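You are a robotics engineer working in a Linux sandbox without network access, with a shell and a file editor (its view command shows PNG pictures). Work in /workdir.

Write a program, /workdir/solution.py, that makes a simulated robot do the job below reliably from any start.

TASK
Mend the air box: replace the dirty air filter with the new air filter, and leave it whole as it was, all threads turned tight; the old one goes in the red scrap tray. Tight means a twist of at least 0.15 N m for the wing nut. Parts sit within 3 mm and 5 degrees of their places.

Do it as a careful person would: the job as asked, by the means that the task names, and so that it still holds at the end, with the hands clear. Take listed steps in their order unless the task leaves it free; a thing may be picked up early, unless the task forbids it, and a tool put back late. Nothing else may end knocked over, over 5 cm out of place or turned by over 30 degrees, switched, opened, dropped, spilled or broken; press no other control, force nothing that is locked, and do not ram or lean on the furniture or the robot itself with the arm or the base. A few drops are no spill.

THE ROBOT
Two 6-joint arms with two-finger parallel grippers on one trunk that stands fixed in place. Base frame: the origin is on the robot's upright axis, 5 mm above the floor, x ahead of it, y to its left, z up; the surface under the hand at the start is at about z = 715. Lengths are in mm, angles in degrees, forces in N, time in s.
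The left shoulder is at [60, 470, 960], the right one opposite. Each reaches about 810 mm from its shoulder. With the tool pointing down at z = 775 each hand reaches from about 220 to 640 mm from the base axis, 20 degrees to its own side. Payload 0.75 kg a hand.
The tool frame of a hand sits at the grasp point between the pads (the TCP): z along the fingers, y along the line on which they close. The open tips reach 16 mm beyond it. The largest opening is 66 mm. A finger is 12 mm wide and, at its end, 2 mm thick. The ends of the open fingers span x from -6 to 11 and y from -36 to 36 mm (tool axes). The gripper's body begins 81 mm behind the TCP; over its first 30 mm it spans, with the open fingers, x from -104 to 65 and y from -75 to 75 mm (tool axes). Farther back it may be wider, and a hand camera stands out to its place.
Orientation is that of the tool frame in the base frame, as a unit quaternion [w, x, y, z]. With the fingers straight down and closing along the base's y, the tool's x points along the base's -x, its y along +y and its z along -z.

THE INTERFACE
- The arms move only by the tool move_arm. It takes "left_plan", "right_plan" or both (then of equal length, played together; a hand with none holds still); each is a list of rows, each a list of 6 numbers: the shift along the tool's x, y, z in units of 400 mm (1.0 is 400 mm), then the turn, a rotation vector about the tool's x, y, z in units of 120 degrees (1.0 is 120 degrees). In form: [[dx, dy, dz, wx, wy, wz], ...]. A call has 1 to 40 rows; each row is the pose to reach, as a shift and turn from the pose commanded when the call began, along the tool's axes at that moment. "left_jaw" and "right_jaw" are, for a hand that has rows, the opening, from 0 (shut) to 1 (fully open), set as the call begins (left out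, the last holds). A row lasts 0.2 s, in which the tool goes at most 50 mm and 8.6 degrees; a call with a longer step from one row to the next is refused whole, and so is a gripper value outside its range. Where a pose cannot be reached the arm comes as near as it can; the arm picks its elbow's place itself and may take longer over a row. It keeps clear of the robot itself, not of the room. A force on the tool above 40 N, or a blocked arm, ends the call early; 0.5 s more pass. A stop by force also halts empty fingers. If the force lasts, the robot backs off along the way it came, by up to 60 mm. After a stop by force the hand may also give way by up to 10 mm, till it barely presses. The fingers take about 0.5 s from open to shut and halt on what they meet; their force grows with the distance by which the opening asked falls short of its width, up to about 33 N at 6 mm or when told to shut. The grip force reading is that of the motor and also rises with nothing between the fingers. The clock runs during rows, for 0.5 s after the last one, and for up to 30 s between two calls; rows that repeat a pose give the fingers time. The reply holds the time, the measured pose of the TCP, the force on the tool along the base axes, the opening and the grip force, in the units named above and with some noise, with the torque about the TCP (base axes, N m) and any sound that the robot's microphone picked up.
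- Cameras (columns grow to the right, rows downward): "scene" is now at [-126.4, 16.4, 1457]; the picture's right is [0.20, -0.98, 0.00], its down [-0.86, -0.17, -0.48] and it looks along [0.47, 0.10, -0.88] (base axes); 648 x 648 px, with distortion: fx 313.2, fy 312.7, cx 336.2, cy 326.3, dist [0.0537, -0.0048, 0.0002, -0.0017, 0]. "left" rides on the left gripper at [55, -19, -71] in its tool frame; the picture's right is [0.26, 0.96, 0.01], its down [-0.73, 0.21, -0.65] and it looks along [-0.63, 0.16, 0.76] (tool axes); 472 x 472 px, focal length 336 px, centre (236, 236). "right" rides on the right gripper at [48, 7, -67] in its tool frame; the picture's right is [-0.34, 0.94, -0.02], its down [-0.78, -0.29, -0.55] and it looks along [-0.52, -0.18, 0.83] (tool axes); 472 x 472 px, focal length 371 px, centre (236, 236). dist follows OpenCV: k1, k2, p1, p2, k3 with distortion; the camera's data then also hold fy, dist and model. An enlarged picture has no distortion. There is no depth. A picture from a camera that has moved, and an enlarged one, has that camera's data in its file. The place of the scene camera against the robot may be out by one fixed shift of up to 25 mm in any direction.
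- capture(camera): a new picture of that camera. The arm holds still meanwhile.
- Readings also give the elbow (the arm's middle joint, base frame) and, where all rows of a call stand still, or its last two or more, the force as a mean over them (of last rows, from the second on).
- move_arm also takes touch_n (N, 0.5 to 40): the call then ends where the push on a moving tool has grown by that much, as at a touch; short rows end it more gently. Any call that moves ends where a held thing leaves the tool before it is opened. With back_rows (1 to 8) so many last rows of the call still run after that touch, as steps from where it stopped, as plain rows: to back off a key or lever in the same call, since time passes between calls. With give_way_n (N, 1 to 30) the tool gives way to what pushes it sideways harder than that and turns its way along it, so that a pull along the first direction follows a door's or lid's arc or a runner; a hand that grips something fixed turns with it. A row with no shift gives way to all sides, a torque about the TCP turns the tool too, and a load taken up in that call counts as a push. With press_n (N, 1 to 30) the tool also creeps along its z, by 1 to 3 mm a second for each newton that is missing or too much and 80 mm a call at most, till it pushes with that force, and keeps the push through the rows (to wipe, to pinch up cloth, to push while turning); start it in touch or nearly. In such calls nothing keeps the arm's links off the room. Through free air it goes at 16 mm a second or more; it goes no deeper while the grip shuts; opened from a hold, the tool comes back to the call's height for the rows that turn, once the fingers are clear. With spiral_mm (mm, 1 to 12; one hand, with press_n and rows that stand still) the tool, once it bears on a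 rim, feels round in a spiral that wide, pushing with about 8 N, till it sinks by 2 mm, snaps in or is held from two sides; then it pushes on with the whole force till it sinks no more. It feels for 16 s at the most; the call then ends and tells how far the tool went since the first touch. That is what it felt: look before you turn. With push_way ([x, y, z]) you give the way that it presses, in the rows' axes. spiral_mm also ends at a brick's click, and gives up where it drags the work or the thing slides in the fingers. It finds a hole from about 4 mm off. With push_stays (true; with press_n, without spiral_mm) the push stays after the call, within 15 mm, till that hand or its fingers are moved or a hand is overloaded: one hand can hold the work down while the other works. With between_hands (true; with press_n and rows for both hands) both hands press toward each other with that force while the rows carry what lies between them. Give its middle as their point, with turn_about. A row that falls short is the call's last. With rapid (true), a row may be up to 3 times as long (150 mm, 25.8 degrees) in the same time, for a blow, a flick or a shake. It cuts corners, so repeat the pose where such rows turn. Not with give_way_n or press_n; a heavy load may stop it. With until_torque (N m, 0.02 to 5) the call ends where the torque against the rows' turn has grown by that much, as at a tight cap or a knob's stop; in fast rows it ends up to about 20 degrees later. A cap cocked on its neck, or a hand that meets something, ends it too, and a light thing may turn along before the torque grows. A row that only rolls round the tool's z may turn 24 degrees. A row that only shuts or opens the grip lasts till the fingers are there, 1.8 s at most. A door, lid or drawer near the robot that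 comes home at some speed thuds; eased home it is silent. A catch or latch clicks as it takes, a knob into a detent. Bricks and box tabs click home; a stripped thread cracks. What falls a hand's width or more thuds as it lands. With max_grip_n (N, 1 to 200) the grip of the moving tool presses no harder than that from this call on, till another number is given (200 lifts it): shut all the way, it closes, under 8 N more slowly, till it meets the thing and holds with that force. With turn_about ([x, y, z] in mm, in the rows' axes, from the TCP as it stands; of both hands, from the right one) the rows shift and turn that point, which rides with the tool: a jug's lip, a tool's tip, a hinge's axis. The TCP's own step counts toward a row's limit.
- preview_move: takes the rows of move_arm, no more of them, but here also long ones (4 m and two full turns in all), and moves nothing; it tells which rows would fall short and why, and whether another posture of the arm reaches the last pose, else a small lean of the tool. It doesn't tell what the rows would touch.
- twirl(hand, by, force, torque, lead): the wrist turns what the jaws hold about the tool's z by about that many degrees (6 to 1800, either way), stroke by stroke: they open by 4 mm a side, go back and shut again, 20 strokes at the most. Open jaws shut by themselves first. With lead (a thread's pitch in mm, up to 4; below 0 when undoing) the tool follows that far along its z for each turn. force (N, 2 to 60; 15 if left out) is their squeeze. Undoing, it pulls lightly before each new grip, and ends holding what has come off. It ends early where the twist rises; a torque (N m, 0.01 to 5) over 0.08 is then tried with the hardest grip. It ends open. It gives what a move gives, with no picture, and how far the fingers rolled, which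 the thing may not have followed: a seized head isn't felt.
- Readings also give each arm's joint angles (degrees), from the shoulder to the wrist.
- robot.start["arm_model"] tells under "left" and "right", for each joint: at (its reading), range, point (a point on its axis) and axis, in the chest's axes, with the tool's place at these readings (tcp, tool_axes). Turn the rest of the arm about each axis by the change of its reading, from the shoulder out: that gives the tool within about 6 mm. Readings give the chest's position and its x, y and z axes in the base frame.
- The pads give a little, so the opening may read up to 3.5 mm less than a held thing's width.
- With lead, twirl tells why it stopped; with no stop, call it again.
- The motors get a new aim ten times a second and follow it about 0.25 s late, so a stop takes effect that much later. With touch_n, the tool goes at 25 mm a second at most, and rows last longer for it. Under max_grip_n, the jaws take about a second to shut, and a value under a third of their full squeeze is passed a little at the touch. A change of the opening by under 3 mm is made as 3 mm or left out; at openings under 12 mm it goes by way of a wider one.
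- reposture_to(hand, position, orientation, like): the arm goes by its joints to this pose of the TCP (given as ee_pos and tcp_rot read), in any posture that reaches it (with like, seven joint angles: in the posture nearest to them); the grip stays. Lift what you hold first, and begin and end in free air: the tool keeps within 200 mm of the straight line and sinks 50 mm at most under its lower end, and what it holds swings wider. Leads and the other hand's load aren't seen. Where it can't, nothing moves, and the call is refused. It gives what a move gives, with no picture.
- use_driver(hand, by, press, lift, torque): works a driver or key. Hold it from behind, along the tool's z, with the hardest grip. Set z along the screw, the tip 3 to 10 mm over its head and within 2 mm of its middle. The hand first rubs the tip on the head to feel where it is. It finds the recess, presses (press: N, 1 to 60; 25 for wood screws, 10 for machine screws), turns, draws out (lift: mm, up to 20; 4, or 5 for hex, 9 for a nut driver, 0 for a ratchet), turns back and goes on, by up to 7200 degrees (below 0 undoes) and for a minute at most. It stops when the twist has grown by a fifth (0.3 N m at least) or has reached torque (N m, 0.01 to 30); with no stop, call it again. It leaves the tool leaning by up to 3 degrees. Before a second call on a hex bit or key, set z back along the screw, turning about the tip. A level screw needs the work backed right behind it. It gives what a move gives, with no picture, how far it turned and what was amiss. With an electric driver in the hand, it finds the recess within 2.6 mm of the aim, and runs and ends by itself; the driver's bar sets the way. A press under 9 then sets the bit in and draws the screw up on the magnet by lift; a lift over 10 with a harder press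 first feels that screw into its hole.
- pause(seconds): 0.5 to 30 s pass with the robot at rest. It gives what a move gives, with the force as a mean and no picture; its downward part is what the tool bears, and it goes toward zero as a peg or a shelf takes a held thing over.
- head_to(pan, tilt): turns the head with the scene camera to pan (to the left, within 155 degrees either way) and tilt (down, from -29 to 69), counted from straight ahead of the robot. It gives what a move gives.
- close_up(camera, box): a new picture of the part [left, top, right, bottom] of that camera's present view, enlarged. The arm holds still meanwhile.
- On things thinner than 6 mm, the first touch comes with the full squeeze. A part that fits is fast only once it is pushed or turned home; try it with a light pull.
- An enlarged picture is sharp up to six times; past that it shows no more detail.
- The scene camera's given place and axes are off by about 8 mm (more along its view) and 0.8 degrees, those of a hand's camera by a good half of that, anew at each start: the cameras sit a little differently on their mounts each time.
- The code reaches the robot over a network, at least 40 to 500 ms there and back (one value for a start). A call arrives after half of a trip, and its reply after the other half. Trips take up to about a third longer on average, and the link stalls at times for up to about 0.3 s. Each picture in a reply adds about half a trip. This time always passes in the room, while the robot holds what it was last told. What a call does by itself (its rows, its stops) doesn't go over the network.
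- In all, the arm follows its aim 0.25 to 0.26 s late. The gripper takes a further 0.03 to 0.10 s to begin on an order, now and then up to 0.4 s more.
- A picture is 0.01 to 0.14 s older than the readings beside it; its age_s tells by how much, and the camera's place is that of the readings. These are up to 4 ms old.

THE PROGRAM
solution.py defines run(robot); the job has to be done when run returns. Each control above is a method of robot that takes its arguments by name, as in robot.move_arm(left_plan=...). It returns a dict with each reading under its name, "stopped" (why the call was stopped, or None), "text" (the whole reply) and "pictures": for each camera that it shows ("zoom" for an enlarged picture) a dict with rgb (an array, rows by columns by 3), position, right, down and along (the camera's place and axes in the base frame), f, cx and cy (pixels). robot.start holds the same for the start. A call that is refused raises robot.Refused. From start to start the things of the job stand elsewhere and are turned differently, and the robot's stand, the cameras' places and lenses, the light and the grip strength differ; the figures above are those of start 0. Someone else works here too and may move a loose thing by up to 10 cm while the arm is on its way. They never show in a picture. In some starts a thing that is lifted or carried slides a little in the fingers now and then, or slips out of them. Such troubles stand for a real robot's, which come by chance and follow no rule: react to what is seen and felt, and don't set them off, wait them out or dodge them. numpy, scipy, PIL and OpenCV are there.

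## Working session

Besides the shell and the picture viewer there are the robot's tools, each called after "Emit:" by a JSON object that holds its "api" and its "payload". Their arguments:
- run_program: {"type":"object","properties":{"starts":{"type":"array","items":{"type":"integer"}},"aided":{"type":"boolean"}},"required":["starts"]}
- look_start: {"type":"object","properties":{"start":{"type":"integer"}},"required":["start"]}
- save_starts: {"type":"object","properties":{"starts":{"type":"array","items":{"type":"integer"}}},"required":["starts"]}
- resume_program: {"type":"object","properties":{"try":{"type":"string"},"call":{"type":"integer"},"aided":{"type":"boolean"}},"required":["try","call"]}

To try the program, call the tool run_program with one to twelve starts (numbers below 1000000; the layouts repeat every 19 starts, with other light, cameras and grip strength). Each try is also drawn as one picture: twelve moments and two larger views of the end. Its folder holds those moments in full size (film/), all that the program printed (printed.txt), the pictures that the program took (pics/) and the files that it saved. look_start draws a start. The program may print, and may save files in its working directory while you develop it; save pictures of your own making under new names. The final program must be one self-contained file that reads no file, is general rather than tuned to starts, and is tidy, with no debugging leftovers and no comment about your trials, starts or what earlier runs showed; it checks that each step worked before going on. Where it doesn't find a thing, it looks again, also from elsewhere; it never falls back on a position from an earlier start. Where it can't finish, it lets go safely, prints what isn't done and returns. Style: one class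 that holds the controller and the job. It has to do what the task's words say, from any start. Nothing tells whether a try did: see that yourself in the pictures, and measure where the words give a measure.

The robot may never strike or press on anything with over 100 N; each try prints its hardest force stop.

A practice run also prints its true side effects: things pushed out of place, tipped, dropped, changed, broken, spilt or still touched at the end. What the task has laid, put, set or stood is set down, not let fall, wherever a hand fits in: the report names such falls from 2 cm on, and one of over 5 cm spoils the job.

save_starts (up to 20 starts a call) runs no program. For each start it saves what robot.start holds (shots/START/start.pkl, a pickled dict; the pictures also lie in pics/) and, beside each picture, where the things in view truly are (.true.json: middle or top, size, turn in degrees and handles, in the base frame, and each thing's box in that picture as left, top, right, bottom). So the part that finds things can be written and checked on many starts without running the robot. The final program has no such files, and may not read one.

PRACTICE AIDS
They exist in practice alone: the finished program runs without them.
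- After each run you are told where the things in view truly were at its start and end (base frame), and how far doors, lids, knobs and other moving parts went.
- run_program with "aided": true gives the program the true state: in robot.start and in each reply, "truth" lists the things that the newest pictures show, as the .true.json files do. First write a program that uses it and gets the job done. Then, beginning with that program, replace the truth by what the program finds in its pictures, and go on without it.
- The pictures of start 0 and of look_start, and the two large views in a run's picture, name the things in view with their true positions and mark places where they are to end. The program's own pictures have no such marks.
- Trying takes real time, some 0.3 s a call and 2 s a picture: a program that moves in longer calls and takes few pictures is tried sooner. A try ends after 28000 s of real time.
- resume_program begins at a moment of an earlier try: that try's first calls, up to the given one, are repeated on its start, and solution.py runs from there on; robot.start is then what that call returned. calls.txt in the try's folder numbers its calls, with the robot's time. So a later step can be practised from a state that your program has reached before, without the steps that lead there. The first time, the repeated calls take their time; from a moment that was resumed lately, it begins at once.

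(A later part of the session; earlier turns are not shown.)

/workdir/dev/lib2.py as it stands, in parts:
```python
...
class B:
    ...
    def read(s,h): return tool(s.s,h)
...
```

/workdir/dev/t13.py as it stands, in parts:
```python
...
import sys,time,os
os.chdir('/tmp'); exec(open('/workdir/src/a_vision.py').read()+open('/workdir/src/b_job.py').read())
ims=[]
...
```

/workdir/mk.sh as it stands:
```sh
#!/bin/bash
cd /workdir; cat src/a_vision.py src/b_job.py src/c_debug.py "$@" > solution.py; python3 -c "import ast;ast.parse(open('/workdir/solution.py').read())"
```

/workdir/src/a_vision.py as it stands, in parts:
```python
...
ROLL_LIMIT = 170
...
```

```bash
cd /workdir; sed -n 430,850p src/b_job.py
```

```text
    @staticmethod
    def match_held_nut(pic, guess, hand):
        """Find the held nut together with the fingertips round it, then by itself."""
        both = NUT + [(points, cue, layer + 10) for points, cue, layer in hand]
        rough, quality = match([pic], both, [guess], 12, 2, [4, 4, *FLAT, 1])
        hide(pic, min(hand[:2], hand[2:], key=lambda finger: norm(corners(finger, rough) - pic.pose[:3, 3])), rough)
        alone = match([pic], NUT, [rough], 5, 1, [1.5, 1.5, *FLAT, 2])
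        return alone if alone[1] > GOOD_FIT else (rough, quality - 0.1)

    def observe(self):
        """Move the held part's reckoned pose to where the resting cameras' rays meet; tells whether any saw it."""
        reckoned = self.tool() @ self.hold
        guess, self.box.where = self.link @ reckoned, None
        sightings = [(view, seen) for view in self.views for seen in [self.watch(view, guess)] if seen is not None]
        if not self.box.where:
            self.lose(self.box)
        weight, pull, middle = np.diag([0.1, 0.1, 1, 0.2, 0.2, 0.2]), np.zeros(6), (guess @ self.held.middle)[:3, 3]
        for view, seen in sightings:
            ray = middle - view.pose[:3, 3]
            along = np.outer(ray, ray) / (ray @ ray)
            trust = block_diag(6 * (np.eye(3) - along), 0.5 * np.eye(3) + 4 * along)
            weight += trust
            pull += trust @ np.r_[(seen @ self.held.middle)[:3, 3] - middle, turn_of(seen @ inv(guess))]
        self.link = nudged(guess, np.linalg.solve(weight, pull), middle) @ inv(reckoned)
        return bool(sightings)

    def view_box(self, span=15, spin=6):
        """Look at the whole box from over one of its ends."""
        views = [self.reachable(self.box.pose @ turn(z=yaw) @ shift(z=190) @ DOWN @ shift(x=35), self.box.pose[:3, 3])
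                 for yaw in (0, 180)]
        self.travel(min(views, key=lambda view: abs(self.roll(view))))
        return self.expect(self.box, span, spin)

    def spot(self, item, pic, guesses, span, step):
        """Search a picture for a thing that stands on the table, and check the likely places in enlargements."""
        model, best = self.model_of(item), (None, GOOD_FIT)
        doubt = [8, 8, 12 if self.box.pose is None else 0.05, 0.1, 0.1, 8]
        for guess in search([pic], model, guesses, span, step):
            found = match([self.close_up(pic, guess @ shift(z=30), 150)], model, turned(guess, 12, 6), 25, 3, doubt)
            best = max(best, found, key=lambda result: result[1])
            if best[1] > 0.72:
                break
        if best[0] is not None:
            self.note(item, level(best[0]))
        return best[0] is not None

    def survey(self):
        """With the arms aside, find the things and the free table."""
        for arm in self.arms:
            self.arm = arm
            self.stow()

        def spotted(item):
            table_z = ROUGH_TABLE if self.box.pose is None else self.box.pose[2, 3]
            guesses = [shift(470, y, table_z) @ turn(z=yaw) for y in (-270, 270) for yaw in range(0, 180, 10)]
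            return self.spot(item, self.overview, guesses, 270, 8)

        for pan, tilt in ((0, 55), (25, 48), (-25, 48)):
            self.call("head_to", pan=pan, tilt=tilt)
            self.overview = self.overlook()
            missing = [item.name for item in (self.box, self.new, self.tray) if not spotted(item)]
            if not missing:
                break
        else:
            raise RuntimeError(f"cannot find the {' and the '.join(missing)}")
        self.chart_table()
        seen = self.box.pose
        self.note(self.box, shift(z=max(ROUGH_TABLE - seen[2, 3], 0)) @ seen)  # too high is safe, too low is not
        for arm in sorted(self.arms, key=lambda each: -norm(each.shoulder - seen[:3, 3])):
            self.calibrate(arm, yaw_of(seen))
        self.stow()
        found = self.box.pose
        self.spot(self.box, self.close_up(self.overview, seen, 200), [seen], 30, 6)
        if apart(self.box.pose, seen) > 10:
            raise InterruptedError("the air box has been moved")
        change = shift(*(found - seen)[:3, 3])
        self.overview = moved(self.overview, change)
        for item in (self.box, self.new, self.tray):
            self.note(item, change @ item.pose)
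        hide(self.overview.whole, DECK, inv(change))
        self.chart_table()
        return True

    def calibrate(self, arm, box_yaw):
        """Place the hand's camera by the fingertips in its picture, and level and align the hand by the box."""
        self.use(arm)
        bearing, pics = stance(arm, self.box.pose @ DOWN)[1], []
        for roll in (70, 0, -70):
            view = shift(*self.box.pose[:3, 3]) @ turn(z=bearing + roll) @ shift(z=175) @ DOWN @ shift(x=50)
            self.travel(self.reachable(view, self.box.pose[:3, 3]))
            pics.append(self.hand_picture(mask=False))
        expected = inv(pics[-1].pose) @ self.tool()
        seen, quality = match([moved(pic, inv(pic.pose)) for pic in pics], fingers(self.reading("opening")),
                              [shift(z=depth) @ expected for depth in range(-18, 19, 2)], 15, 1,
                              [5, 5, 5, 0.005, 0.005, 1.5], 8)
        if quality > FAIR_FIT:
            arm.mount = inv(seen) @ expected @ arm.mount
        self.view_box(span=50, spin=12)
        change = np.r_[0, 0, 0, 0, 0, wrap(box_yaw - yaw_of(self.box.pose))]
        arm.skew = nudged(arm.skew, change)
        self.note(self.box, nudged(self.box.pose, change, self.tool()[:3, 3]))

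    def seek(self, item):
        """The pose of a part that was let go, dropped or moved: sought where it was last, and ever further around."""
        model = self.model_of(item)
        size, step = (80, 2.5) if item.model is NUT else (130, 6)
        floor = shift(*(item.pose @ item.middle)[:2, 3], self.box.pose[2, 3]) @ turn(z=yaw_of(item.pose))
        twins = [other.pose for other in self.parts if other.model is item.model and other.where]

        def examine(place, *searching):
            """The best pose at a place. The views may disagree a little, so each also judges it alone."""
            pics = [self.screen(self.close_up(view, place, size), item, place) for view in self.views]
            pose, quality = match(pics, model, *searching, 8)
            alone = [fit([pic], model, pose, [2] * 6, (12, 8, 5, 3))[1] for pic in pics]
            return pose, max(quality, np.median(alone) - 0.12)

        def lying(attitudes):
            return [pose for attitude in attitudes for pose in turned(floor, 84, 12) @ resting(item.model, attitude)]

        near = [shift(z=-drop) @ pose for drop in (0, 4, 8) for pose in turned(item.pose, 84 * (item.model is NUT), 12)]
        best = unmoved = examine(item.pose, near, 12, 2, [5] * 6)
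        if item.model is NUT:
            shape, on_table, aloft = LUMP, [[floor]], [shift(z=rise) @ floor for rise in range(0, 81, 10)]
        else:
            shape, on_table = model, [lying([rest]) for rest in item.rests]
            aloft = [shift(z=rise) @ pose for rise in range(0, 81, 16) for pose in lying(item.leanings)]
        for span, guesses in (*itertools.product([130], on_table), (75, aloft), *itertools.product([330], on_table)):
            if best[1] > 0.65:
                break
            pics = [self.close_up(view, floor, span + size - 40) for view in self.views]
            for pic in pics * (span > 130):
                hide(pic, BASE, self.box.pose)
            for place in search(pics, shape, guesses, span, step):
                if best[1] <= 0.65 and all(apart(place, twin) > 20 for twin in twins):
                    ways = [shift(*((place - pose) @ item.middle)[:3, 3]) @ pose
                            for pose in lying(item.rests + item.leanings)]
                    found = examine(place, [place] + ways, 3 * step, 0.6 * step, [5, 5, 5, 8, 8, 8])
                    best = max(best, found, key=lambda result: result[1])
        if best[1] < (FAIR_FIT if best is unmoved else GOOD_FIT):
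            raise RuntimeError(f"cannot find the {item.name}")
        return best[0]

    def find(self, item):
        """Find a thing with the arms aside, and note where it rests."""
        item.where = None
        if item.seat is None:
            self.stow()
            if not any(self.spot(item, self.close_up(view, item.pose, span + 100), turned(item.pose, 80, 10), span, 6)
                       for span in (130, 300) for view in (self.overview, *self.views)):
                raise RuntimeError(f"cannot find the {item.name}")
            item.where = "table"
            return
        self.step_back()
        self.note(item, self.seek(item))
        error, in_tray = inv(self.box.pose @ item.seat) @ item.pose, inv(self.tray.pose) @ item.pose @ item.middle
        if item.model is NUT:
            seated = norm(error[:2, 3]) < 3 and error[2, 3] < 2.5 and tilt_of(error) < 15
        else:
            square = max(tilt_of(error), abs(wrap(yaw_of(error), 180))) < 3.3
            seated = square and norm(error[:3, 3]) < 2 + item.catch / 5
        if seated:
            item.where = "box"
        elif (abs(in_tray[:3, 3]) < [75, 55, 43]).all():
            item.where = "tray"
        elif item.spot is not None and apart(item.pose, item.spot) < 25 and tilt_of(item.pose) < 10:
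            item.where = "table"
        else:
            item.where = "astray"

    # ------------------------------------------------------------ planning

    def chart_table(self):
        """Chart the bare table: the smooth area that the things stand on, and what the box hides or shades of it."""
        pic = self.overview
        pixels = project(pic, np.dstack([GRID, np.full(GRID.shape[:2], self.box.pose[2, 3])]))

        def behind(item, margin=50):
            shapes = [silhouette(pic, part[0]) for part in placed(self.model_of(item), item.pose)]
            hidden = sample(np.float32(np.any(shapes, axis=0)), pixels) > 0.5
            return grown(hidden, 20) + grown(footprint(apply(item.pose, item.room)), margin) > 0

        shades = np.dstack([sample(pic.planes[cue], pixels) for cue in (LIGHT, RED, BLUE)])
        shades = cv2.GaussianBlur(shades, (0, 0), 0.8)
        smooth = cv2.morphologyEx(shades, cv2.MORPH_GRADIENT, np.ones((3, 3))).max(2) < 0.13
        smooth &= GRID[..., 0] > DECK_EDGE + 70  # the deck hides what is nearer
        standing = (self.box, self.tray, self.new)
        between = smooth & footprint(np.vstack([apply(item.pose, item.room) for item in standing]))
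        between &= ~np.any([behind(item, 0) for item in standing], axis=0)
        smooth &= (shades - np.median(shades[between], axis=0) < [0.33, 0.2, 0.2]).all(2)
        labels = cv2.connectedComponents(np.uint8(smooth), connectivity=4)[1]
        bare = np.isin(labels, np.flatnonzero(np.bincount(labels[between & smooth]) > 25))
        box_room, filter_room = (apply(item.pose, item.room)[:, :2] for item in (self.box, self.new))
        hull = footprint(np.vstack([GRID[bare], box_room, filter_room]))
        self.table = bare | hull & (behind(self.box) | (grown(footprint(filter_room), 25) > 0))
        unknown = ~(self.table | behind(self.tray) | behind(self.new)) & (np.cumsum(bare, 1) > 0)
        self.tall = grown(grown(~unknown, 30) == 0, 30) > 0

    def heights(self, planning=False):
        """A chart of how high things reach; for planning, with large strange things and the cover once parked."""
        table_z = self.box.pose[2, 3]
        chart = np.where(self.table, table_z, table_z + 45)
        chart[GRID[..., 0] <= DECK_EDGE] = DECK_TOP
        if planning:
            chart[self.tall] = table_z + 180
        for item in self.things:
            poses = [item.pose] * (item.where not in (None, "hand"))
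            for pose in poses + [item.spot] * (planning and item is self.cover and item.spot is not None):
                for points, _, _ in placed(self.model_of(item), pose):
                    chart = np.maximum(chart, footprint(points) * points[:, 2].max())
        return np.float32(chart)

    def grasps(self, grips):
        """Each arm with each tool pose that puts the pads on one of these grips."""
        tools = [grip @ turn(z=flip) @ DOWN @ shift(x=-PAD_CENTRE) for grip in grips for flip in (0, 180)]
        return list(itertools.product(self.arms, tools))

    @staticmethod
    def strain(arm, tools, heights, most_lean, most_excess):
        """What each tool pose costs in stretch, roll, lean and nearness to other things."""
        axes = arm.skew[:3, :3].T @ tools[:, :3, :3]
        wrists = tools[:, :3, 3] - TOOL_LENGTH * axes[:, :, 2] - arm.shoulder
        excess = np.maximum(norm(wrists + [0, 0, 20], axis=1) - EASY_REACH,
                            norm(wrists, axis=1) + 3 - full_reach(wrists))
        rolls = abs(wrap(np.degrees(np.arctan2(axes[:, 1, 0] + axes[:, 0, 1], axes[:, 0, 0] - axes[:, 1, 1])
                                    - np.arctan2(-wrists[:, 1], -wrists[:, 0]))))
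        straight = (axes[:, :, 2] * wrists).sum(1) / norm(wrists, axis=1) > 0.65
        points = HAND[6:] @ tools[:, :3, :3].transpose(0, 2, 1) + tools[:, None, :3, 3]
        crowding = np.clip(sample(heights, cells(points)) + 10 - points[..., 2], 0, 25).sum(1)
        leans = np.degrees(np.arccos(np.clip(-tools[:, 2, 2], -1, 1)))
        too_far = excess > most_excess * (norm(tools[:, :3, 3] - arm.shoulder, axis=1) < LEANING_REACH)
        barred = (too_far | (excess < -380) | (rolls > ROLL_LIMIT - 10) | straight
                  | (leans > most_lean) | (leans > 24) & (crowding > 15))
        return (0.5 * np.maximum(excess + 50, 0) + 10 * np.maximum(excess, 0) + 0.05 * rolls + 3 * crowding
                + leans * (3 + leans / 12) + IMPOSSIBLE * barred)

    def free_spots(self, item, near, arms):
        """Poses on the bare table with room for a thing and about within these arms' reach, and their costs."""
        free = self.table.copy()
        for other in self.things:
            lying = other.where in ("table", "astray")
            reserved = other.spot is not None and not (other.model is item.model is FILTER)
            for pose in ([other.pose] * lying + [other.spot] * reserved) * (other is not item):
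                free &= ~footprint(apply(pose, other.room))
        clearance = cv2.distanceTransform(np.uint8(free), cv2.DIST_L2, 3) * CELL
        places = GRID[::2, ::2]
        distance = np.max([norm(places - arm.shoulder[:2], axis=2) for arm in arms], axis=0)
        found = [] if item.spot is None else [(150, *item.spot[:2, 3], yaw_of(item.spot))]
        for yaw in range(0, 180, 15):
            rim = np.int32(np.round(apply(turn(z=yaw), item.room)[:, :2] / CELL) + 24)
            shape = cv2.fillConvexPoly(np.zeros((49, 49), np.uint8), cv2.convexHull(rim), 1)
            margin = cv2.erode(clearance, shape)[::2, ::2]
            cost = (0.2 * norm(places - near[:2, 3], axis=2) + 2 * np.maximum(30 - margin, 0)
                    + 0.3 * np.maximum(distance - 540, 0))
            usable = (margin > 0) & (distance < EASY_REACH + 3.5 * (item.lean - 8))
            found += [(price, *place, yaw) for price, place in zip(cost[usable], places[usable])]
        found = sorted(found)[:1500]
        poses = [shift(x, y, self.box.pose[2, 3]) @ turn(z=yaw + flip) for _, x, y, yaw in found for flip in (0, 180)]
        return np.reshape(poses, (-1, 4, 4)), np.repeat([entry[0] for entry in found], 2)

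    def route(self, item, where, spare=False):
        """The arm, grasp and goal that take a thing to a place, or to the table for another grasp to go on from.

        Returns these and the kind of place of that goal, or None.
        """
        heights = grown(self.heights(planning=True), 15)

        def costs(options, poses, most_lean=62, most_excess=0):
            return np.array([self.strain(arm, np.array(poses) @ grasp, heights, most_lean, most_excess)
                             for arm, grasp in options])

        source = self.tool() @ self.hold if item is self.held else item.pose
        toppled = bool(tilt_of(source) > 48)
        if item is self.held:
            starts, taking = [(self.arm, inv(self.hold))], np.zeros((1, 1))
        else:
            starts = self.grasps(item.grips + item.spare_grips * (spare or toppled))
            taking = costs(starts, [source], 53, 0 if item.where == "box" else 110)
            taking += [[2 * DETOUR * sum(np.allclose(grasp, other) for other in item.tried)] for _, grasp in starts]

        def cheapest(kind, poses, extra, *limits):
            swings = np.degrees(np.arccos(np.clip(np.array(poses)[:, :3, 0] @ source[:3, 0], -1, 1)))
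            total = taking + costs(starts, poses, *limits) + 0.1 * swings + extra
            if not total.size or total.min() >= cost:
                return plan, cost
            start, goal = np.unravel_index(total.argmin(), total.shape)
            return (*starts[start], poses[goal], kind), total.min()

        plan, cost, near, arms = None, IMPOSSIBLE, source, [starts[taking.argmin()][0]]
        onward, giving = self.grasps(item.grips), 0
        if where != "table":
            goals, extra = self.goals(item, where)
            limits = (35, 110) if where == "tray" else (item.lean, 5 * (item is self.held))
            toward = (self.overview.pose - goals[0])[:2, 3]
            facing = np.array([toward / norm(toward) @ (np.array(goals) @ grasp)[:, :2, :2] for _, grasp in starts])
            hiding = 40 - 40 * abs(facing).min(2) - 8 * facing[..., 0]  # what the hand hides from the scene camera
            plan, cost = cheapest(where, goals, extra + hiding, *limits)
            giving = costs(onward, goals, *limits).min(1, keepdims=True) + DETOUR
            near, arms = goals[0], arms + [onward[giving.argmin()][0]]
        if not plan and toppled:
            spots, extra = map(np.concatenate, zip(*(self.free_spots(item, source, [arm]) for arm in self.arms)))
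            tipped, lying = (np.vstack([spots @ resting(item.model, turn(tilt)) for tilt in tilts])
                             for tilts in ((item.tip, -item.tip), (90, -90)))
            plan, cost = cheapest("astray", tipped, np.tile(extra, 2))
            if not plan and len(spots):
                steep = self.grasps([grip for grip in item.spare_grips if item.model is not NUT or tilt_of(grip) < 65])
                righting = costs(steep, tipped).min(1, keepdims=True) + costs(steep, lying, 50)
                plan, cost = cheapest("astray", lying, np.tile(extra, 2) + righting.min(0))
        elif cost > DETOUR and not toppled:
            spots, extra = self.free_spots(item, near, arms)
            plan, cost = cheapest("table", spots, extra + (giving + costs(onward, spots)).min(0))
        return plan

    def any_route(self, item, where):
        plan = self.route(item, where) or self.route(item, where, spare=True)
        if not plan:
            raise RuntimeError(f"there is no way to take the {item.name} to the {where}")
        return plan

    def goals(self, item, where):
        """The poses that a thing may end at in the box or in the tray, and their costs."""
        if where == "box":
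            period = 15 if item.model is NUT else 180 if item.model is FILTER else 360
            return [self.box.pose @ item.seat @ turn(z=yaw) for yaw in range(0, 360, period)], 0
        inside = [(x, y, yaw, resting(item.model, rest)) for x in (-15, 0, 15) for y in (-15, 0, 15)
                  for yaw in range(0, 360, 15) for rest in item.rests
                  if abs(y) + 23 * abs(np.sin(np.radians(yaw))) < 24]
        return ([self.tray.pose @ shift(x, y, 4) @ turn(z=yaw) @ rest for x, y, yaw, rest in inside],
                [abs(x) + 2 * abs(y) + 50 * abs(np.sin(np.radians(yaw))) for x, y, yaw, _ in inside])

    def reserve_spots(self):
        """Set table room aside for all that has to be put down; tells whether the job can be done so."""
        for part in self.parts:
            part.spot = None
        for part, where in zip(self.parts, ("tray", "box", "table", "table", "table")):
            plan = self.route(part, where)
            if not plan:
                return False
            goal, kind = plan[2:]
            part.spot = goal if kind == "table" else None
        return True

    def working_place(self):
        """The nearest place for the box at which the hands can do the job."""
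        home = self.box.pose
        blocked = ~self.table & ~footprint(apply(home, self.box.room))
        for move in sorted(itertools.product(range(-150, 151, 10), repeat=2), key=norm):
            pose, margin = shift(*move) @ home, 12 if any(move) else 6
            if max(min(stretch(arm, pose @ nut.seat) for arm in self.arms) for nut in self.nuts) > EASY_REACH - margin:
                continue
            swept = footprint(np.vstack([apply(each, self.box.room) for each in (home, pose)]))
            if (swept & blocked).any():
                continue
            self.note(self.box, pose)
            workable = self.reserve_spots()
            self.note(self.box, home)
            if workable:
                return pose
        raise RuntimeError("the box cannot be brought within reach")

    # ------------------------------------------------------------ handling

    def close_in(self, item, grasp, gap=66):
        """Bring the open fingers round a thing, looking at it on the way."""
        planned = item.pose
        if self.reading("opening") < 63:
            self.jaws(66)
        view = self.reachable(planned @ grasp @ shift(20, 0, -75), planned[:3, 3])
        self.travel(view)
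        self.settle(view, 8, 20)
        self.expect(item, 30, 12)
        if differ(item.pose, planned, 35):
            raise InterruptedError(f"the {item.name} lies otherwise than planned for")
        if gap < 66:
            self.jaws(gap)
        self.settle(item.pose @ grasp @ shift(z=-36), 3)
        self.expect(item)
        goal = self.reachable(item.pose @ grasp)
        if apart(goal @ shift(z=-27), self.tool()) > 22:
            raise InterruptedError(f"the {item.name} has moved")
        self.settle(goal @ shift(z=-27), 2)
        for depth in (18, 9, 0):
            height = self.lower(goal @ shift(z=-depth))
            if height > (5 if depth else 6):
                raise InterruptedError(f"the fingers met something at the {item.name}")
        self.settle(shift(z=height * (height > 2.5)) @ goal)

    def holds(self, width):
        return abs(self.reading("opening") - width) < max(4, width / 6)

    def grip(self, width):
        self.jaws(0)
        return self.holds(width)

    def take(self, item):
        """Note that a thing is in the fingers, which have drawn it to their middle."""
        self.held, self.hold, item.where, item.tried = item, inv(self.tool()) @ item.pose, "hand", []
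        middle = (self.hold @ item.middle)[:3, 3]
        across = self.hold[:3, abs(self.hold[1, :3]).argmax()]
        squaring = np.degrees(np.arcsin(np.cross(across, [0, np.sign(across[1]), 0])))
        self.hold = nudged(self.hold, np.r_[0, -middle[1], 0, squaring], middle)

    def release(self):
        item, self.held = self.held, None
        item.pose, item.where = self.tool() @ self.hold, "table"
        self.ease()
        self.let_go()

    def let_go(self):
        self.jaws(min(self.reading("opening") + 20, 66))

    def withdraw(self):
        self.move(self.tool() @ shift(z=-35), 8)

    def pick(self, item, grasp):
        width = item.widths[abs(grasp[:3, 1]).argmax()]
        item.tried.append(grasp)
        self.close_in(item, grasp, width + 20 if item.model is NUT else 66)
        if not self.grip(width):
            item.where = None
            raise InterruptedError(f"the fingers missed the {item.name}")
```

```bash
cd /workdir; sed -n 850,1240p src/b_job.py; cat src/c_debug.py
```

```text
            raise InterruptedError(f"the fingers missed the {item.name}")
        self.take(item)
        self.move(shift(z=18) @ self.tool(), 4)

    def set_down(self, item, goal, kind):
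        """Carry the held thing to a place on the table or in the tray and stand it there."""
        middle = (goal @ item.middle)[:3, 3]
        self.travel(shift(z=20) @ self.reachable(goal @ inv(self.hold), middle), 20)
        self.sight_hold()
        if kind == "tray":
            self.check_tray()
        target = self.reachable(goal @ inv(self.hold), middle)
        target = shift(z=lowest(item.model, goal) - lowest(item.model, target @ self.hold)) @ target
        self.settle(shift(z=min(45 if kind == "tray" else 25, (self.tool() - target)[2, 3])) @ target, 3)
        if self.lower(target, 16) > (23 if kind == "tray" else 11):
            self.table, item.spot = self.table & ~footprint(corners(item.model, goal)), None
            self.tray.where = None if kind == "tray" else "table"
            self.withdraw()
            raise InterruptedError(f"something lies where the {item.name} was to go")
        self.release()
        self.withdraw()
        if kind == "table":
            item.pose, item.spot = level(item.pose), goal
        if kind == "table" and self.sight(item, 12, 0, 1.5) and tilt_of(item.pose) < 8:
            item.pose = level(item.pose)
        else:
            self.find(item)
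        item.spot = None

    def check_tray(self):
        """Make sure that the tray has stayed where it was."""
        for view in self.views:
            pic = self.close_up(view, self.tray.pose, 150)
            hide(pic, fingers(66) + PALM + placed(self.held.model, self.hold), self.tool())
            pose, quality = match([pic], TRAY, [self.tray.pose], 30, 3, [8, 8, 0.05, 0.1, 0.1, 4])
            if quality > FAIR_FIT and apart(pose, self.tray.pose) < 22:
                return
        self.lose(self.tray)

    def insert(self, item, seat):
        """Line the held part up with its seat and lower it; where it catches, lift it and feel around."""
        def tool_at(offset, height):
            tool = inv(self.link) @ shift(*offset, height) @ self.box.pose @ seat @ inv(self.hold)
            if tilt_of(tool @ DOWN) > item.lean + 4 or norm(turn_of(self.reachable(tool) @ inv(tool))) > 3 + height / 4:
                raise InterruptedError(f"the {item.name} sits askew in the fingers")
            return tool

        def line_up(offset, height, tolerance):
            for _ in range(4):
                self.settle(tool_at(offset, height), 0.8 * tolerance, 5)
                if not self.observe():
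                    return
                if abs((self.tool() - tool_at(offset, height)) @ self.hold @ foot)[:2].max() < tolerance:
                    return

        def seated():
            before = self.hold
            self.sight_hold()
            seen = self.observe()
            if not seen:
                self.hold = min(before, self.hold, key=lambda hold: hold[2, 3])
            error = inv(self.box.pose @ seat) @ self.link @ self.tool() @ self.hold
            aside = seen and norm(error[:2, 3]) > 3
            return max(error[2, 3], (error @ foot)[2].max() - 2) < item.catch / 2 and not aside

        foot = np.c_[item.model[0][0][:28], np.ones(28)].T
        self.link = np.eye(4)
        self.travel(tool_at((0, 0), item.catch + 22), 20)
        height = (self.tool() - tool_at((0, 0), 0))[2, 3]
        self.sight_hold()
        line_up((0, 0), height, 4)
        if self.lower(tool_at((0, 0), item.catch + 8)) > 5:
            self.box.where = None
            raise InterruptedError(f"the {item.name} met something over its seat")
        for offset in PROBES:
            line_up(offset, item.catch + 3, 0.8)
            self.lower(tool_at(offset, 0), 1)
            if self.start_thread() if item.model is NUT else seated():
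                return
            height = (self.link @ self.tool() @ self.hold - self.box.pose @ seat)[2, 3]
            self.move(shift(z=max(item.catch + 5 - height, 4)) @ self.tool(), 3)
        raise InterruptedError(f"the {item.name} does not go into its seat")

    def transfer(self, item, where):
        """Take a thing one leg toward a place; tells whether it is there."""
        if item.where == where:
            return True
        if where != "table":
            self.step_back()
        arm, grasp, goal, kind = self.any_route(item, where)
        self.use(arm)
        anchor = self.tray if kind == "tray" else self.box
        relative = inv(anchor.pose) @ goal
        if not self.held and kind == "tray":
            self.travel(self.reachable(shift(z=130) @ goal @ grasp @ shift(x=45), goal[:3, 3]))
            self.expect(self.tray, 30, 12)
            self.tray.pose = level(shift(z=(self.box.pose - self.tray.pose)[2, 3]) @ self.tray.pose)
        if item.model is NUT and item.where == "box":
            self.unscrew(item)
            goal = self.any_route(item, where)[2]
        elif not self.held:
            hid_box = item.where == "astray" and apart(item.pose, self.box.pose) < 100
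            self.pick(item, grasp)
            if hid_box and kind == "box" or tilt_of(goal) > 60:
                return False  # plan anew, with the box in view and the thing as it is held
        if kind != "box":
            self.set_down(item, anchor.pose @ relative if kind == "tray" else goal, kind)
            return item.where == where
        self.insert(item, relative)
        self.release()
        if item.model is NUT:
            self.note(self.box, shift(*(item.pose - self.link @ item.pose)[:3, 3]) @ self.box.pose)
            item.where = "box"
        else:
            item.pose = self.link @ item.pose
            self.withdraw()
            self.find(item)
        return item.where == where

    def slide_box(self, way):
        """Slide the shut box over the table by its tube; way is a shift and a turn."""
        ends = self.box.pose, nudged(self.box.pose, way)
        self.use(min(self.arms, key=lambda arm: max(stretch(arm, pose) for pose in ends)))
        self.view_box()
        start = self.box.pose
        heading = np.degrees(np.arctan2(way[1], way[0])) - yaw_of(start)
        grasps = [shift(z=100) @ turn(z=heading + flip) @ DOWN @ shift(x=-PAD_CENTRE) for flip in (90, 270)]
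        self.close_in(self.box, min(grasps, key=lambda grasp: abs(self.roll(start @ grasp))))
        self.jaws(0)
        gripped = self.tool()
        target, lead = nudged(level(gripped @ DOWN) @ DOWN, way, self.box.pose[:3, 3]), np.zeros(2)
        with suppress(InterruptedError):  # friction alone can stop an outstretched arm
            for _ in range(8):  # the soft arm has to aim well beyond the target for the box to follow
                self.move(shift(*lead) @ target, 4)
                lead += (target - self.tool())[:2, 3]
                if apart(target, self.tool()) < 4 or norm(lead) > 60:
                    break
        way = slide_between(gripped, self.tool())
        self.note(self.box, nudged(self.box.pose, way))
        self.drawn += way
        self.ease()
        self.jaws(66)
        self.withdraw()
        self.view_box(span=25, spin=12)
        self.drawn += slide_between(start, self.box.pose) - way

    # ------------------------------------------------------------ the wing nuts

    def on_nut(self, nut, grasp, way):
        """Of the two upright tool poses for a grasp of a nut, the one that leaves the wrist most roll this way."""
        poses = [level(nut.pose) @ turn(z=flip) @ grasp for flip in (0, 180)]
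        return min(poses, key=lambda pose: way * self.roll(pose) + 1000 * (abs(self.roll(pose)) > ROLL_LIMIT - 10))

    def sight_nut(self, nut, spin):
        """Look at a nut on its stud that should be between the open fingers."""
        nut.pose = level(nut.pose)
        self.expect(nut, 5, spin, 0.3)
        if apart(nut.pose, self.tool()) > 11:
            raise InterruptedError("the air box has moved")

    def face_nut(self, nut, grasp, way):
        """With the fingers round a nut on its stud: open, wind the wrist back, look, and get ready to grip.

        Each grip drags the loose box a little toward the hand, so the hand stays on the side that it came from.
        """
        if self.reading("opening") < WING_SPAN + 11:
            self.jaws(WING_SPAN + 14)
        self.spin(self.roll(self.on_nut(nut, grasp, way)) - self.roll(self.tool()))
        self.sight_nut(nut, 90)
        creep = (nut.pose - self.box.pose @ nut.seat)[:2, 3]
        goal = shift(*np.clip(-0.3 * creep, -1, 1)) @ self.on_nut(nut, grasp, way)
        if abs(self.roll(goal) - self.roll(self.tool())) > 15:
            self.spin(self.roll(goal) - self.roll(self.tool()))
        self.settle(goal)

    def grip_wings(self, nut, way):
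        self.face_nut(nut, WING_GRASP, way)
        return self.grip(WING_SPAN)

    def wrench(self, nut, way, strokes):
        """Inch a nut round by its body, the fingers' edges behind its wings; tells whether it got tight."""
        self.face_nut(nut, nut.grips[0] @ turn(z=22 * way) @ DOWN @ shift(x=-PAD_CENTRE), way)
        if not self.grip(nut.widths[1]):
            return False
        self.ease()
        twists = [0, 0]
        for _ in range(strokes):
            angle = -way * (5 if max(twists[-2:]) < TIGHT / 2 else 2.5)
            step = shift(x=PAD_CENTRE) @ turn(z=angle) @ shift(x=-PAD_CENTRE)
            if self.play([[*step[:3, 3], 0, 0, angle]]) or abs(self.reading("opening") - nut.widths[1]) > 7:
                break
            twists.append(self.reading("ft_torque")[2])
            if np.mean(twists[-3:]) > TIGHT or twists[-1] > 1.35 * TIGHT:
                return True
        return False

    def roll_left(self, way):
        return min(180, ROLL_LIMIT - way * self.roll(self.tool()))

    def centre_camera(self, nut):
        """Refine the camera's place against the roll axis from two looks at a nut, half a turn apart."""
        places = []
        for roll in (90, -90):
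            self.spin(roll - self.roll(self.tool()))
            self.sight_nut(nut, 0)
            places.append(apply(nut.pose, [0, 0, 9]))
        error = self.tool()[:3, :3].T @ (places[1] - places[0]) / 2
        self.arm.mount = shift(*np.clip(-error[:2], -2, 2)) @ self.arm.mount

    def reach_nut(self, nut):
        """Come down round a nut that is on its stud."""
        self.use(min(self.arms, key=lambda arm: stretch(arm, nut.pose)))
        pic = self.view_box()
        self.sight(nut, 4, 90, 0.3, pic)
        grasp = min((self.on_nut(nut, WING_GRASP, way) for way in (1, -1)), key=lambda pose: abs(self.roll(pose)))
        self.travel(shift(z=30) @ grasp)
        self.settle(shift(z=30) @ grasp, 2)
        pic = self.expect(self.box, 6, 0)
        if not self.sight(nut, 6, 90, 0.3, pic):
            nut.where = None
            raise InterruptedError(f"the {nut.name} is not on its stud")
        self.jaws(WING_SPAN + 14)
        hover = shift(z=6) @ frame((nut.pose @ WING_GRASP)[:3, 3], grasp)  # the hand sinks a little as it rolls
        self.settle(shift(z=12) @ hover, 1.5)
        self.lower(hover)
        self.settle(hover)
        self.centre_camera(nut)

    def unscrew(self, nut):
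        """Turn a nut off in half turns and lift it clear of its stud."""
        self.reach_nut(nut)
        if not nut.undone:
            self.wrench(nut, 1, 8)
        for _ in range(30):
            if not self.grip_wings(nut, 1):
                continue
            hold, angle = inv(self.tool()) @ nut.pose, self.roll_left(1)
            self.ease()
            self.spin(angle)
            nut.pose = self.tool() @ hold
            if not self.holds(WING_SPAN):
                continue
            nut.undone += angle
            if nut.undone > 360 * THREAD + 90:
                low = self.tool()
                self.move(shift(z=8) @ low, 2)
                if (self.tool() - low)[2, 3] > 4:
                    nut.pose, nut.undone = self.tool() @ hold, 0
                    self.take(nut)
                    return
                self.move(low, 2)
        raise RuntimeError(f"the {nut.name} does not come off")

    def start_thread(self):
        """Turn the held nut back and on again, pressed on its stud; tells whether it then holds against a pull."""
        def twist(press, *angles):
            for angle in angles:
                turning = self.hold @ turn(z=middle + angle - self.roll(self.tool())) @ inv(self.hold)
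                self.move(shift(z=-press) @ self.tool() @ turning, 2)

        middle = np.clip(self.roll(self.tool()), 45 - ROLL_LIMIT, ROLL_LIMIT - 45)
        twist(2, 35, 0, -35)
        low = self.tool()
        for pull in (6, 9):
            self.move(shift(z=pull) @ low, 2)
            if self.reading("wrist_force")[2] < -LIGHT_PULL:
                self.move(low, 2)
                return True
            if (self.tool() - low)[2, 3] > 3:
                break
        twist(0, 45)
        self.sight_hold()
        return False

    def screw_on(self, nut):
        """Run a nut down that is on its stud between the open fingers, and tighten it."""
        rises = []
        for _ in range(36):
            if not self.grip_wings(nut, -1):
                continue
            rises.append((nut.pose - self.box.pose @ nut.seat)[2, 3] + THREAD)
            hold, angle = inv(self.tool()) @ nut.pose, self.roll_left(-1)
            if len(rises) < 3 or rises[-1] > rises[0] - 0.7:
                self.move(shift(z=-2) @ self.tool(), 2)
            else:
                self.ease()
            if len(rises) < 2 * THREAD - 2:
                stopped = self.spin(-angle, 15, until_torque=0.15)
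            else:
                stopped = any(self.spin(-angle / 2, 3, until_torque=0.1) for _ in range(2))
            nut.pose = self.tool() @ hold
            if (stopped or not self.holds(WING_SPAN)) and self.wrench(nut, -1, 26):
                break
        else:
            nut.where = None
            raise InterruptedError(f"the {nut.name} does not get tight")
        self.jaws(WING_SPAN + 14)
        self.ease()
        self.withdraw()
        self.sight(self.box, 15)

    def fasten(self, nut):
        """Take a nut one leg toward being tight on its stud; tells whether it is."""
        if nut.where == "box":
            self.reach_nut(nut)
        if not self.transfer(nut, "box"):
            return False
        self.screw_on(nut)
        self.find(nut)
        if nut.where == "box" and (nut.pose - self.box.pose @ nut.seat)[2, 3] > 2.5 - THREAD:
            self.transfer(nut, "table")  # it has jammed before its seat
        return nut.where == "box"

    # ------------------------------------------------------------ the whole job

    def back_off(self):
        """Take empty fingers away from whatever they were at."""
        if self.arm.out and not self.held:
            self.ease()
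            self.let_go()
            self.withdraw()

    def persist(self, step, *arguments):
        """Repeat a step till it is done, starting over when a thing slips, is moved or catches."""
        troubled = False
        for _ in range(10):
            try:
                if troubled:
                    self.back_off()
                for item in self.things:
                    if item.where is None:
                        self.find(item)
                if step(*arguments):
                    return
                troubled = False
            except InterruptedError as trouble:
                print(f"Starting over, as {trouble}.")
                troubled = True
        raise RuntimeError("it failed too often")

    def draw_near(self):
        """Slide the box to where the hands can do the job; tells whether it is there."""
        start, place = self.box.pose, self.working_place()
        if apart(place, start) > 1:
            self.slide_box(np.r_[(place - start)[:3, 3], 0, 0, 0])
        return apart(place, start) <= 1

    def push_back(self):
        """Slide the box back by as much as it was drawn near; tells whether that is done."""
        if max(norm(self.drawn[:2]), abs(self.drawn[5])) > 15:
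            self.slide_box(-self.drawn)
            return False
        self.stow()
        return True

    def give_up(self):
        """Put down what is held and take the arm to its rest."""
        troubles = (InterruptedError, RuntimeError, ValueError, cv2.error, self.robot.Refused)
        with suppress(*troubles):
            if self.held:
                self.transfer(self.held, "table")
        with suppress(*troubles):
            if self.held:
                self.lower(shift(z=(self.box.pose - self.tool() @ self.hold)[2, 3]) @ self.tool())
                self.release()
                self.withdraw()
        with suppress(*troubles):
            self.back_off()
            self.stow()

    def run(self):
        steps = [("find the things", self.survey),
                 ("bring the box within reach", self.draw_near),
                 *((f"take off the {part.name}", self.transfer, part, "table") for part in (*self.nuts, self.cover)),
                 ("put the dirty filter in the scrap tray", self.transfer, self.old, "tray"),
                 *((f"fit the {part.name}", self.transfer, part, "box") for part in (self.new, self.cover)),
                 *((f"tighten the {nut.name}", self.fasten, nut) for nut in self.nuts),
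                 ("leave the box where it stood", self.push_back)]
        for index, (_, *step) in enumerate(steps):
            try:
                self.persist(*step)
            except (RuntimeError, ValueError, cv2.error, self.robot.Refused) as trouble:
                self.give_up()
                print(f"Stopped, as {trouble}. Not done: {'; '.join(step[0] for step in steps[index:])}.")
                return
        print("The new filter is in, the box is shut and tight, and the dirty filter is in the scrap tray.")


def run(robot):
    AirBoxRepair(robot).run()


# ======================= DEBUG =======================
import pickle as _pk, traceback as _tb, time as _time, sys as _sys
np.set_printoptions(precision=1,suppress=True,linewidth=220)
_LOG=open('log.txt','w'); _J=[None]; _N=[0]; _C=[0]; _REC=[]; _P=[0]
def log(*a): print(f'[{_C[0]}]',*[('['+' '.join('%g'%(round(v,1)+0) for v in x)+']') if isinstance(x,np.ndarray) and x.ndim==1 else x for x in a],file=_LOG,flush=True)
def v6(T): return np.r_[T[:3,3],turn_of(T)]
def v4(T): return np.r_[T[:3,3],yaw_of(T),tilt_of(T)]
_picture=picture
def picture(data,*a):
    p=_picture(data,*a); p.rgb=data['rgb']; p.call=_C[0]; p.idx=_P[0]; _P[0]+=1; return p
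_match=match
def match(pics,model,guesses,*a):
    t=_time.process_time(); T,q=_match(pics,model,guesses,*a); f=_sys._getframe(1)
    if f.f_code.co_name.startswith('<'): f=f.f_back
    it=f.f_locals.get('item') or _J[0].held
    tag=f.f_code.co_name+'_'+(it.name.replace(' ','').replace('wing','')[:8] if it else '')
    _shot(pics,model,T,q,tag,guesses[0],_time.process_time()-t); return T,q
_fit=fit
def fit(pics,model,guess,*a):
    T,q=_fit(pics,model,guess,*a); f=_sys._getframe(1)
    if f.f_code.co_name.startswith('watch'): _shot(pics,model,T,q,'wfit_'+('stud' if len(model)==2 else 'nut' if model is NUT else 'box'),guess)
    return T,q
def _shot(pics,model,T,q,tag,g,t=0):
    ims=[]
    for pic in pics:
        im=(255*(pic.rgb[...,::-1]/255.)**.65).astype(np.uint8); im[pic.clear<.5,2]=70; k=708/len(im); im=cv2.resize(im,(708,708),interpolation=cv2.INTER_CUBIC)
        for u in (traced(pic,model,T)[1]+.5)*k-.5:
            if abs(u).max()<5000: cv2.circle(im,tuple(np.round(u*16).astype(int)),16,(0,255,0),-1,cv2.LINE_AA,4)
        ims.append(im)
    cv2.imwrite(f'{_N[0]:03d}_{tag}.jpg',np.hstack(ims)); log(f'  #{_N[0]} {tag} {"".join(p.camera[0] for p in pics)} q {q:.2f}',v4(T),'chg',np.r_[(T-g)[:3,3],turn_of(T@inv(g))],'%.0fs'%t if t>3 else '')
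    _REC.append(dict(n=_N[0],tag=tag,T=T,g=g,q=q,model=model,tool=_J[0].tool(),opening=_J[0].reading('opening'),truth=_J[0].state.get('truth'),box=_J[0].box.pose,pics=[dict(call=pic.call,idx=pic.idx,cam=pic.pose,f=pic.focal,c=pic.centre,clear=np.packbits(pic.clear>.5)) for pic in pics])); _N[0]+=1
def _strip(p):
    if p is None: return None
    w=SimpleNamespace(**{k:v for k,v in vars(p.whole).items() if k not in ('planes','colours','rgb','whole')}); w.clear=np.float16(w.clear); w.whole=w
    return moved(w,p.fix)
def _light(s):
    arms=[SimpleNamespace(**{**vars(a),'view':_strip(a.view)}) for a in s.arms]
    return dict(arms=arms,arm=arms[s.arm.name=='right'],overview=_strip(s.overview),views=[_strip(v) for v in s.views])
def _wrap(name,after=None):
    f=getattr(AirBoxRepair,name)
    def g(self,*a,**k):
        d=[getattr(x,'name',x) for x in a if not isinstance(x,np.ndarray) and not hasattr(x,'planes') and not callable(x)]
        if after is None: log(name,*d,self.arm.name,'t',self.state['time'])
        if name in ('persist','insert','set_down','screw_on','find') and after is None: _pk.dump({k:v for k,v in vars(self).items() if k not in ('robot','state')}|_light(self),open(f'state_{_C[0]}.pk','wb'))
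        try: r=f(self,*a,**k)
        except Exception as e:
            if name in ('transfer','screw_on','slide_box','find','survey') and after is None: log('!!',name,repr(e),'\n      TRUTH',_tr(self,'filter','nut','cover','black air','scrap tray'))
            raise
        if after: 
            t=after(self,r,*a)
            if t is not None: log('  '+name,*t)
        return r
    setattr(AirBoxRepair,name,g)
def _tr(s,*names): return [(t['name'],t['centre'],t['yaw'],t['tilt']) for t in s.state.get('truth',[]) if any(n in t['name'] for n in names)]
for _n in 'persist screw_on slide_box transfer find calibrate unscrew insert set_down check_seated close_in wrench fasten'.split():
    if hasattr(AirBoxRepair,_n): _wrap(_n)
_wrap('route',lambda s,r,*a:(a[0].name,r[0].name,'lean %.0f'%tilt_of(r[1]@DOWN),v4(r[2]),r[3]) if r and _sys._getframe(2).f_code.co_name!='reserve_spots' else None)
_wrap('working_place',lambda s,r:(v4(s.box.pose),v4(r),[None if p.spot is None else v4(p.spot)[[0,1,3]] for p in s.parts]))
_wrap('lower',lambda s,r,*a:('%.1f'%r,'xy',(s.tool()-a[0])[:2,3],s.reading('wrist_force')) if len(a)>1 or r>3 else None)
_wrap('grip',lambda s,r,*a:(s.reading('opening'),s.reading('finger_force'),s.tool()[:3,3]) if a[0]!=30 or not r else None)
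_wrap('play',lambda s,r,*a:('W o',s.reading('opening'),'T',s.reading('ft_torque')[2],'F',s.reading('wrist_force'),apply(s.tool(),[4.5,0,0])) if _sys._getframe(2).f_code.co_name=='wrench' else None)
def print(*a,**k):
    import builtins
    if k or a==('CRASH',): builtins.print(*a,**k)
    else: log('PRINT',*a)
_wrap('sight_hold',lambda s,r,*a:(r,v6(s.hold@s.held.grips[0]@DOWN)[:3],'tilt',lean_of(s.hold@DOWN)[:2]))
def _rel(s,it):
    tr=s.state.get('truth',[]); b=[t for t in tr if t['name']=='black air box']; out=[]
    for t in tr:
        if b and it.name.split()[0].replace('first','wing').replace('second','wing') in t['name']:
            out.append(np.r_[apply(turn(z=-yaw_of(s.box.pose)-wrap(b[0]['yaw']-yaw_of(s.box.pose),180)),np.subtract(t['centre'],b[0]['centre']))+[0,0,45.6]-(it.seat@it.middle)[:3,3],wrap(t['yaw']-b[0]['yaw'],180),t['tilt']])
    return min(out,key=lambda v:norm(v[:3])) if out else ''
_wrap('observe',lambda s,r,*a:(r,v4(inv(s.box.pose@s.held.seat)@s.link@s.tool()@s.hold),'true',_rel(s,s.held),'link',(s.link@s.tool()-s.tool())[:3,3]))
_wrap('find',lambda s,r,it:(it.where,) if it.seat is None else (it.where,v4(inv(s.box.pose@it.seat)@it.pose),'true',_rel(s,it)))
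_wrap('centre_camera',lambda s,r,*a:(s.arm.mount[:3,3],turn_of(s.arm.skew)))
_wrap('calibrate',lambda s,r,*a:(s.arm.mount[:3,3],turn_of(s.arm.skew)))
_wrap('spin',lambda s,r,*a:('%.0f'%a[0],'q6',s.reading('joint angles')[6],'o',s.reading('opening'),'T',s.reading('ft_torque')[2],'F',s.reading('wrist_force'),s.tool()[:3,3]) if s.reading('opening')<36 else None)
_wrap('settle',lambda s,r,*a:('poor',v6(inv(s.reachable(a[0]))@s.tool())) if norm((inv(s.reachable(a[0]))@s.tool())[:3,3]*[1,1,.6])>(a[1] if len(a)>1 else 1) else None)
_call=AirBoxRepair.call
def _c(self,control,**k):
    r=_call(self,control,**k); _C[0]+=1
    ex=[l for l in r['text'].split('\n') if l and not l.startswith(('time','left_','right_','chest','head pan','taken','stops so far')) and 'joints allow' not in l] if control=='move_arm' else []
    if ex or r['stopped']: log('  TEXT',r['stopped'],ex)
    return r
AirBoxRepair.call=_c
_TR=[]; _move=AirBoxRepair.move
def _m(self,goal,pace=30,learn=False):
    q0=self.joints(); b=self.arm.bias.copy()
    try: _move(self,goal,pace,learn)
    finally:
        q1=self.joints(); _TR.append(dict(c=_C[0],by=_sys._getframe(1).f_code.co_name,arm=self.arm.name,q0=q0,q1=q1,qt=backward(self.arm,within_reach(self.arm,self.as_read(goal)),q1),qa=backward(self.arm,self.arm.command,q1),bias=b,F=self.reading('wrist_force'),T=self.reading('ft_torque'),J=forward(self.arm,q1)[1],miss=(self.tool()-goal)[:3,3],held=self.held and self.held.name))
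AirBoxRepair.move=_m
_wrap('move',lambda s,r,*a:('ST',s.reading('wrist_force'),(s.tool()-a[0])[:3,3],'true',_rel(s,s.held)) if _sys._getframe(2).f_code.co_name=='start_thread' else None)
_wrap('move',lambda s,r,*a:('SL',s.reading('wrist_force'),s.reading('ft_torque'),v4(s.tool()@DOWN),(s.tool()-a[0])[:3,3]) if 'slide_box' in [_sys._getframe(k).f_code.co_name for k in (2,)] else None)
_wrap('start_thread',lambda s,r:(r,))
def _restore(job,folder,n,start):
    st=_pk.load(open(f'/workdir/runs/{folder}/state_{n}.pk','rb'))
    for a,b in zip(job.things,st['things']): vars(b).update({k:v for k,v in vars(a).items() if k not in ('pose','where','spot','tried','undone')})
    vars(job).update(st)
    for x in job.filters: x.model=FILTER
    for x in job.nuts: x.model=NUT
    for p in [job.overview]+job.views+[a.view for a in job.arms]: p.clear=p.whole.clear=np.float32(p.whole.clear)
def run(robot):
    if 'arm_model' not in robot.start or 'scene' not in robot.start.get('pictures',{}):
        st=_pk.load(open('/workdir/shots/3/start.pkl','rb')); robot.start.setdefault('arm_model',st['arm_model']); robot.start['pictures']=st['pictures']
    job=_J[0]=AirBoxRepair(robot); t=_time.time()
    try: _main(job)
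    except Exception: log(''.join(l for l in _tb.format_exc().splitlines(True) if not set(l.strip())<=set('~^') and ', in g' not in l and 'r=f(self' not in l)); print('CRASH')
    finally: _pk.dump(_REC,open('rec.pk','wb')); _pk.dump(_TR,open('trace.pk','wb')); log('END real %.0f cpu %.0f mem %.0f'%(_time.time()-t,_time.process_time(),__import__('resource').getrusage(0).ru_maxrss/1e3))
def _main(job): job.run()
```

```bash
cd /workdir; cat /tmp/x.py; python3 - <<'E'
p='/workdir/src/b_job.py'
s=open(p).read()
old="""        barred = (too_far | (excess < -380) | (rolls > ROLL_LIMIT - 10) | straight
                  | (leans > most_lean) | (leans > 24) & (crowding > 15))
"""
new="""        barred = (too_far | (excess < -380) | (rolls > ROLL_LIMIT - 10) | straight | (leans > most_lean)
                  | (leans > 24) & ((crowding > 15) | (rolls + leans / 2 > ROLL_LIMIT - 10)))
"""
assert old in s
open(p,'w').write(s.replace(old,new))
E
./mk.sh /tmp/x.py; cat dev/L.sh; cat dev/st.py
```

```text
def _main(job):
    _restore(job,'041_start150',329,150)
    job.held=None; job.cover.where=None; job.cover.pose=shift(677,218,715)@turn(z=87)@resting(COVER,turn(-138))
    for arm in job.arms[::-1]:
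        job.arm=arm; arm.out=False; arm.view=None; job.stow()
    job.views=job.views[:1]
    job.step_back()
    job.persist(job.transfer,job.cover,'table')
    job.stow()
_seek=AirBoxRepair.seek; _first=[1]
def _sk(self,item):
    if _first: _first.pop(); return item.pose
    return _seek(self,item)
AirBoxRepair.seek=_sk
L () 
{ 
    awk -F'[][]' -v a=$2 -v b=$3 '($2>=a && $2<=b) || (/TRUTH/ && p>=a && p<=b){print} {if($2+0>0 && !/TRUTH/)p=$2}' runs/$1/log.txt | cut -c1-${4:-150}
}
import sys,glob,re
for d in sorted(glob.glob(f'/workdir/runs/{sys.argv[1]}_*'),key=lambda x:int(x.split('start')[-1])):
    L=open(d+'/log.txt').read().split('\n')
    print('==',d.split('/')[-1],L[-2][:60])
    oor=0;ins=[];tw=[];cur=None
    for i,l in enumerate(L):
        if '] insert' in l: cur=[l.split()[2][:3],0]; ins.append(cur)
        if re.match(r'\[\d+\] (check_seated|screw_on|!!|transfer)',l): cur=None
        if cur and '  lower' in l: cur[1]+=1
        if '] wrench' in l and ' -1 ' in l:
            t=[]
            for m in L[i+1:]:
                if re.match(r'\[\d+\] \w',m): break
                x=re.search(r'play W .* T (\S+)',m)
                if x: t.append(float(x.group(1)))
            tw.append((len(t),t[-3:]))
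        if '!!' in l or 'Error' in l: print('   ',l.replace('InterruptedError','')[:130])
        if 'out of reach' in l: oor+=1
        elif 'TEXT' in l and 'torque grew' not in l and 'left the tool' not in l and 'passed its limit' not in l: print('   ',l[:130])
    print('    ins',ins,'tw',tw,'oor',oor)
```

Emit:
{"api": "resume_program", "payload": {"try": "040_start150", "call": 327, "aided": true}}

```text
start 150: the program ran to its end; ended at 530 s after 49 calls; force stops 0; side effects: ab cover is still touched; picture: runs/054_start150/film.png
truly, at the start (base frame, mm): black air box middle [415.0, 191.0, 758.0], turned -93.0 degrees; new air filter middle [462.0, -64.0, 741.0], turned -128.0 degrees; grey air box cover middle [415.0, 191.0, 786.0], turned -93.0 degrees; wing nut middle [419.0, 255.0, 801.0], turned -93.0 degrees; wing nut middle [412.0, 127.0, 801.0], turned -93.0 degrees; scrap top [316.0, 448.0, 717.0], turned -77.0 degrees; valve spring middle [583.0, 30.0, 732.0], turned -32.0 degrees; red scrap tray middle [316.0, 448.0, 730.0], turned -77.0 degrees; air box leaflet middle [530.0, 609.0, 846.0], turned -78.0 degrees; T-handle scraper middle [770.0, 467.0, 907.0], turned -179.0 degrees; cream-handled pick middle [775.0, 441.0, 906.0], turned -2.0 degrees; cylinder head middle [779.0, 602.0, 953.0], turned -86.0 degrees
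truly, at the end (base frame, mm): black air box middle [415.0, 191.0, 758.0], turned -93.0 degrees; new air filter middle [462.0, -64.0, 741.0], turned -128.0 degrees; grey air box cover middle [541.0, 200.0, 919.0], turned 90.0 degrees; wing nut middle [297.0, 284.0, 721.0], turned 119.0 degrees; wing nut middle [312.0, 82.0, 721.0], turned 90.0 degrees; dirty air filter middle [414.0, 191.0, 755.0], turned -94.0 degrees; scrap top [316.0, 448.0, 717.0], turned -77.0 degrees; valve spring middle [583.0, 30.0, 732.0], turned -32.0 degrees; narrow oily rag middle [802.0, 245.0, 894.0], its own corners [[730.0, 218.0, 880.0], [814.0, 169.0, 888.0], [870.0, 267.0, 914.0], [784.0, 316.0, 908.0]], 76% lying open; small rag middle [805.0, 144.0, 891.0], its own corners [[739.0, 160.0, 883.0], [776.0, 93.0, 870.0], [871.0, 127.0, 902.0], [836.0, 200.0, 894.0]], 79% lying open; T-handle scraper middle [770.0, 467.0, 907.0], turned -179.0 degrees; cream-handled pick middle [775.0, 441.0, 906.0], turned -2.0 degrees; red scrap tray middle [316.0, 448.0, 730.0], turned -77.0 degrees; engine crankcase middle [880.0, 252.0, 872.0], turned -78.0 degrees; yellow cloth middle [465.0, -365.0, 730.0], its own corners [[396.0, -318.0, 714.0], [453.0, -398.0, 714.0], [572.0, -425.0, 714.0], [568.0, -312.0, 723.0]], 24% lying open; large oily rag middle [921.0, 235.0, 923.0], its own corners [[868.0, 129.0, 890.0], [981.0, 135.0, 889.0], [1019.0, 360.0, 920.0], [818.0, 265.0, 899.0]], 29% lying open
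CRASH
```

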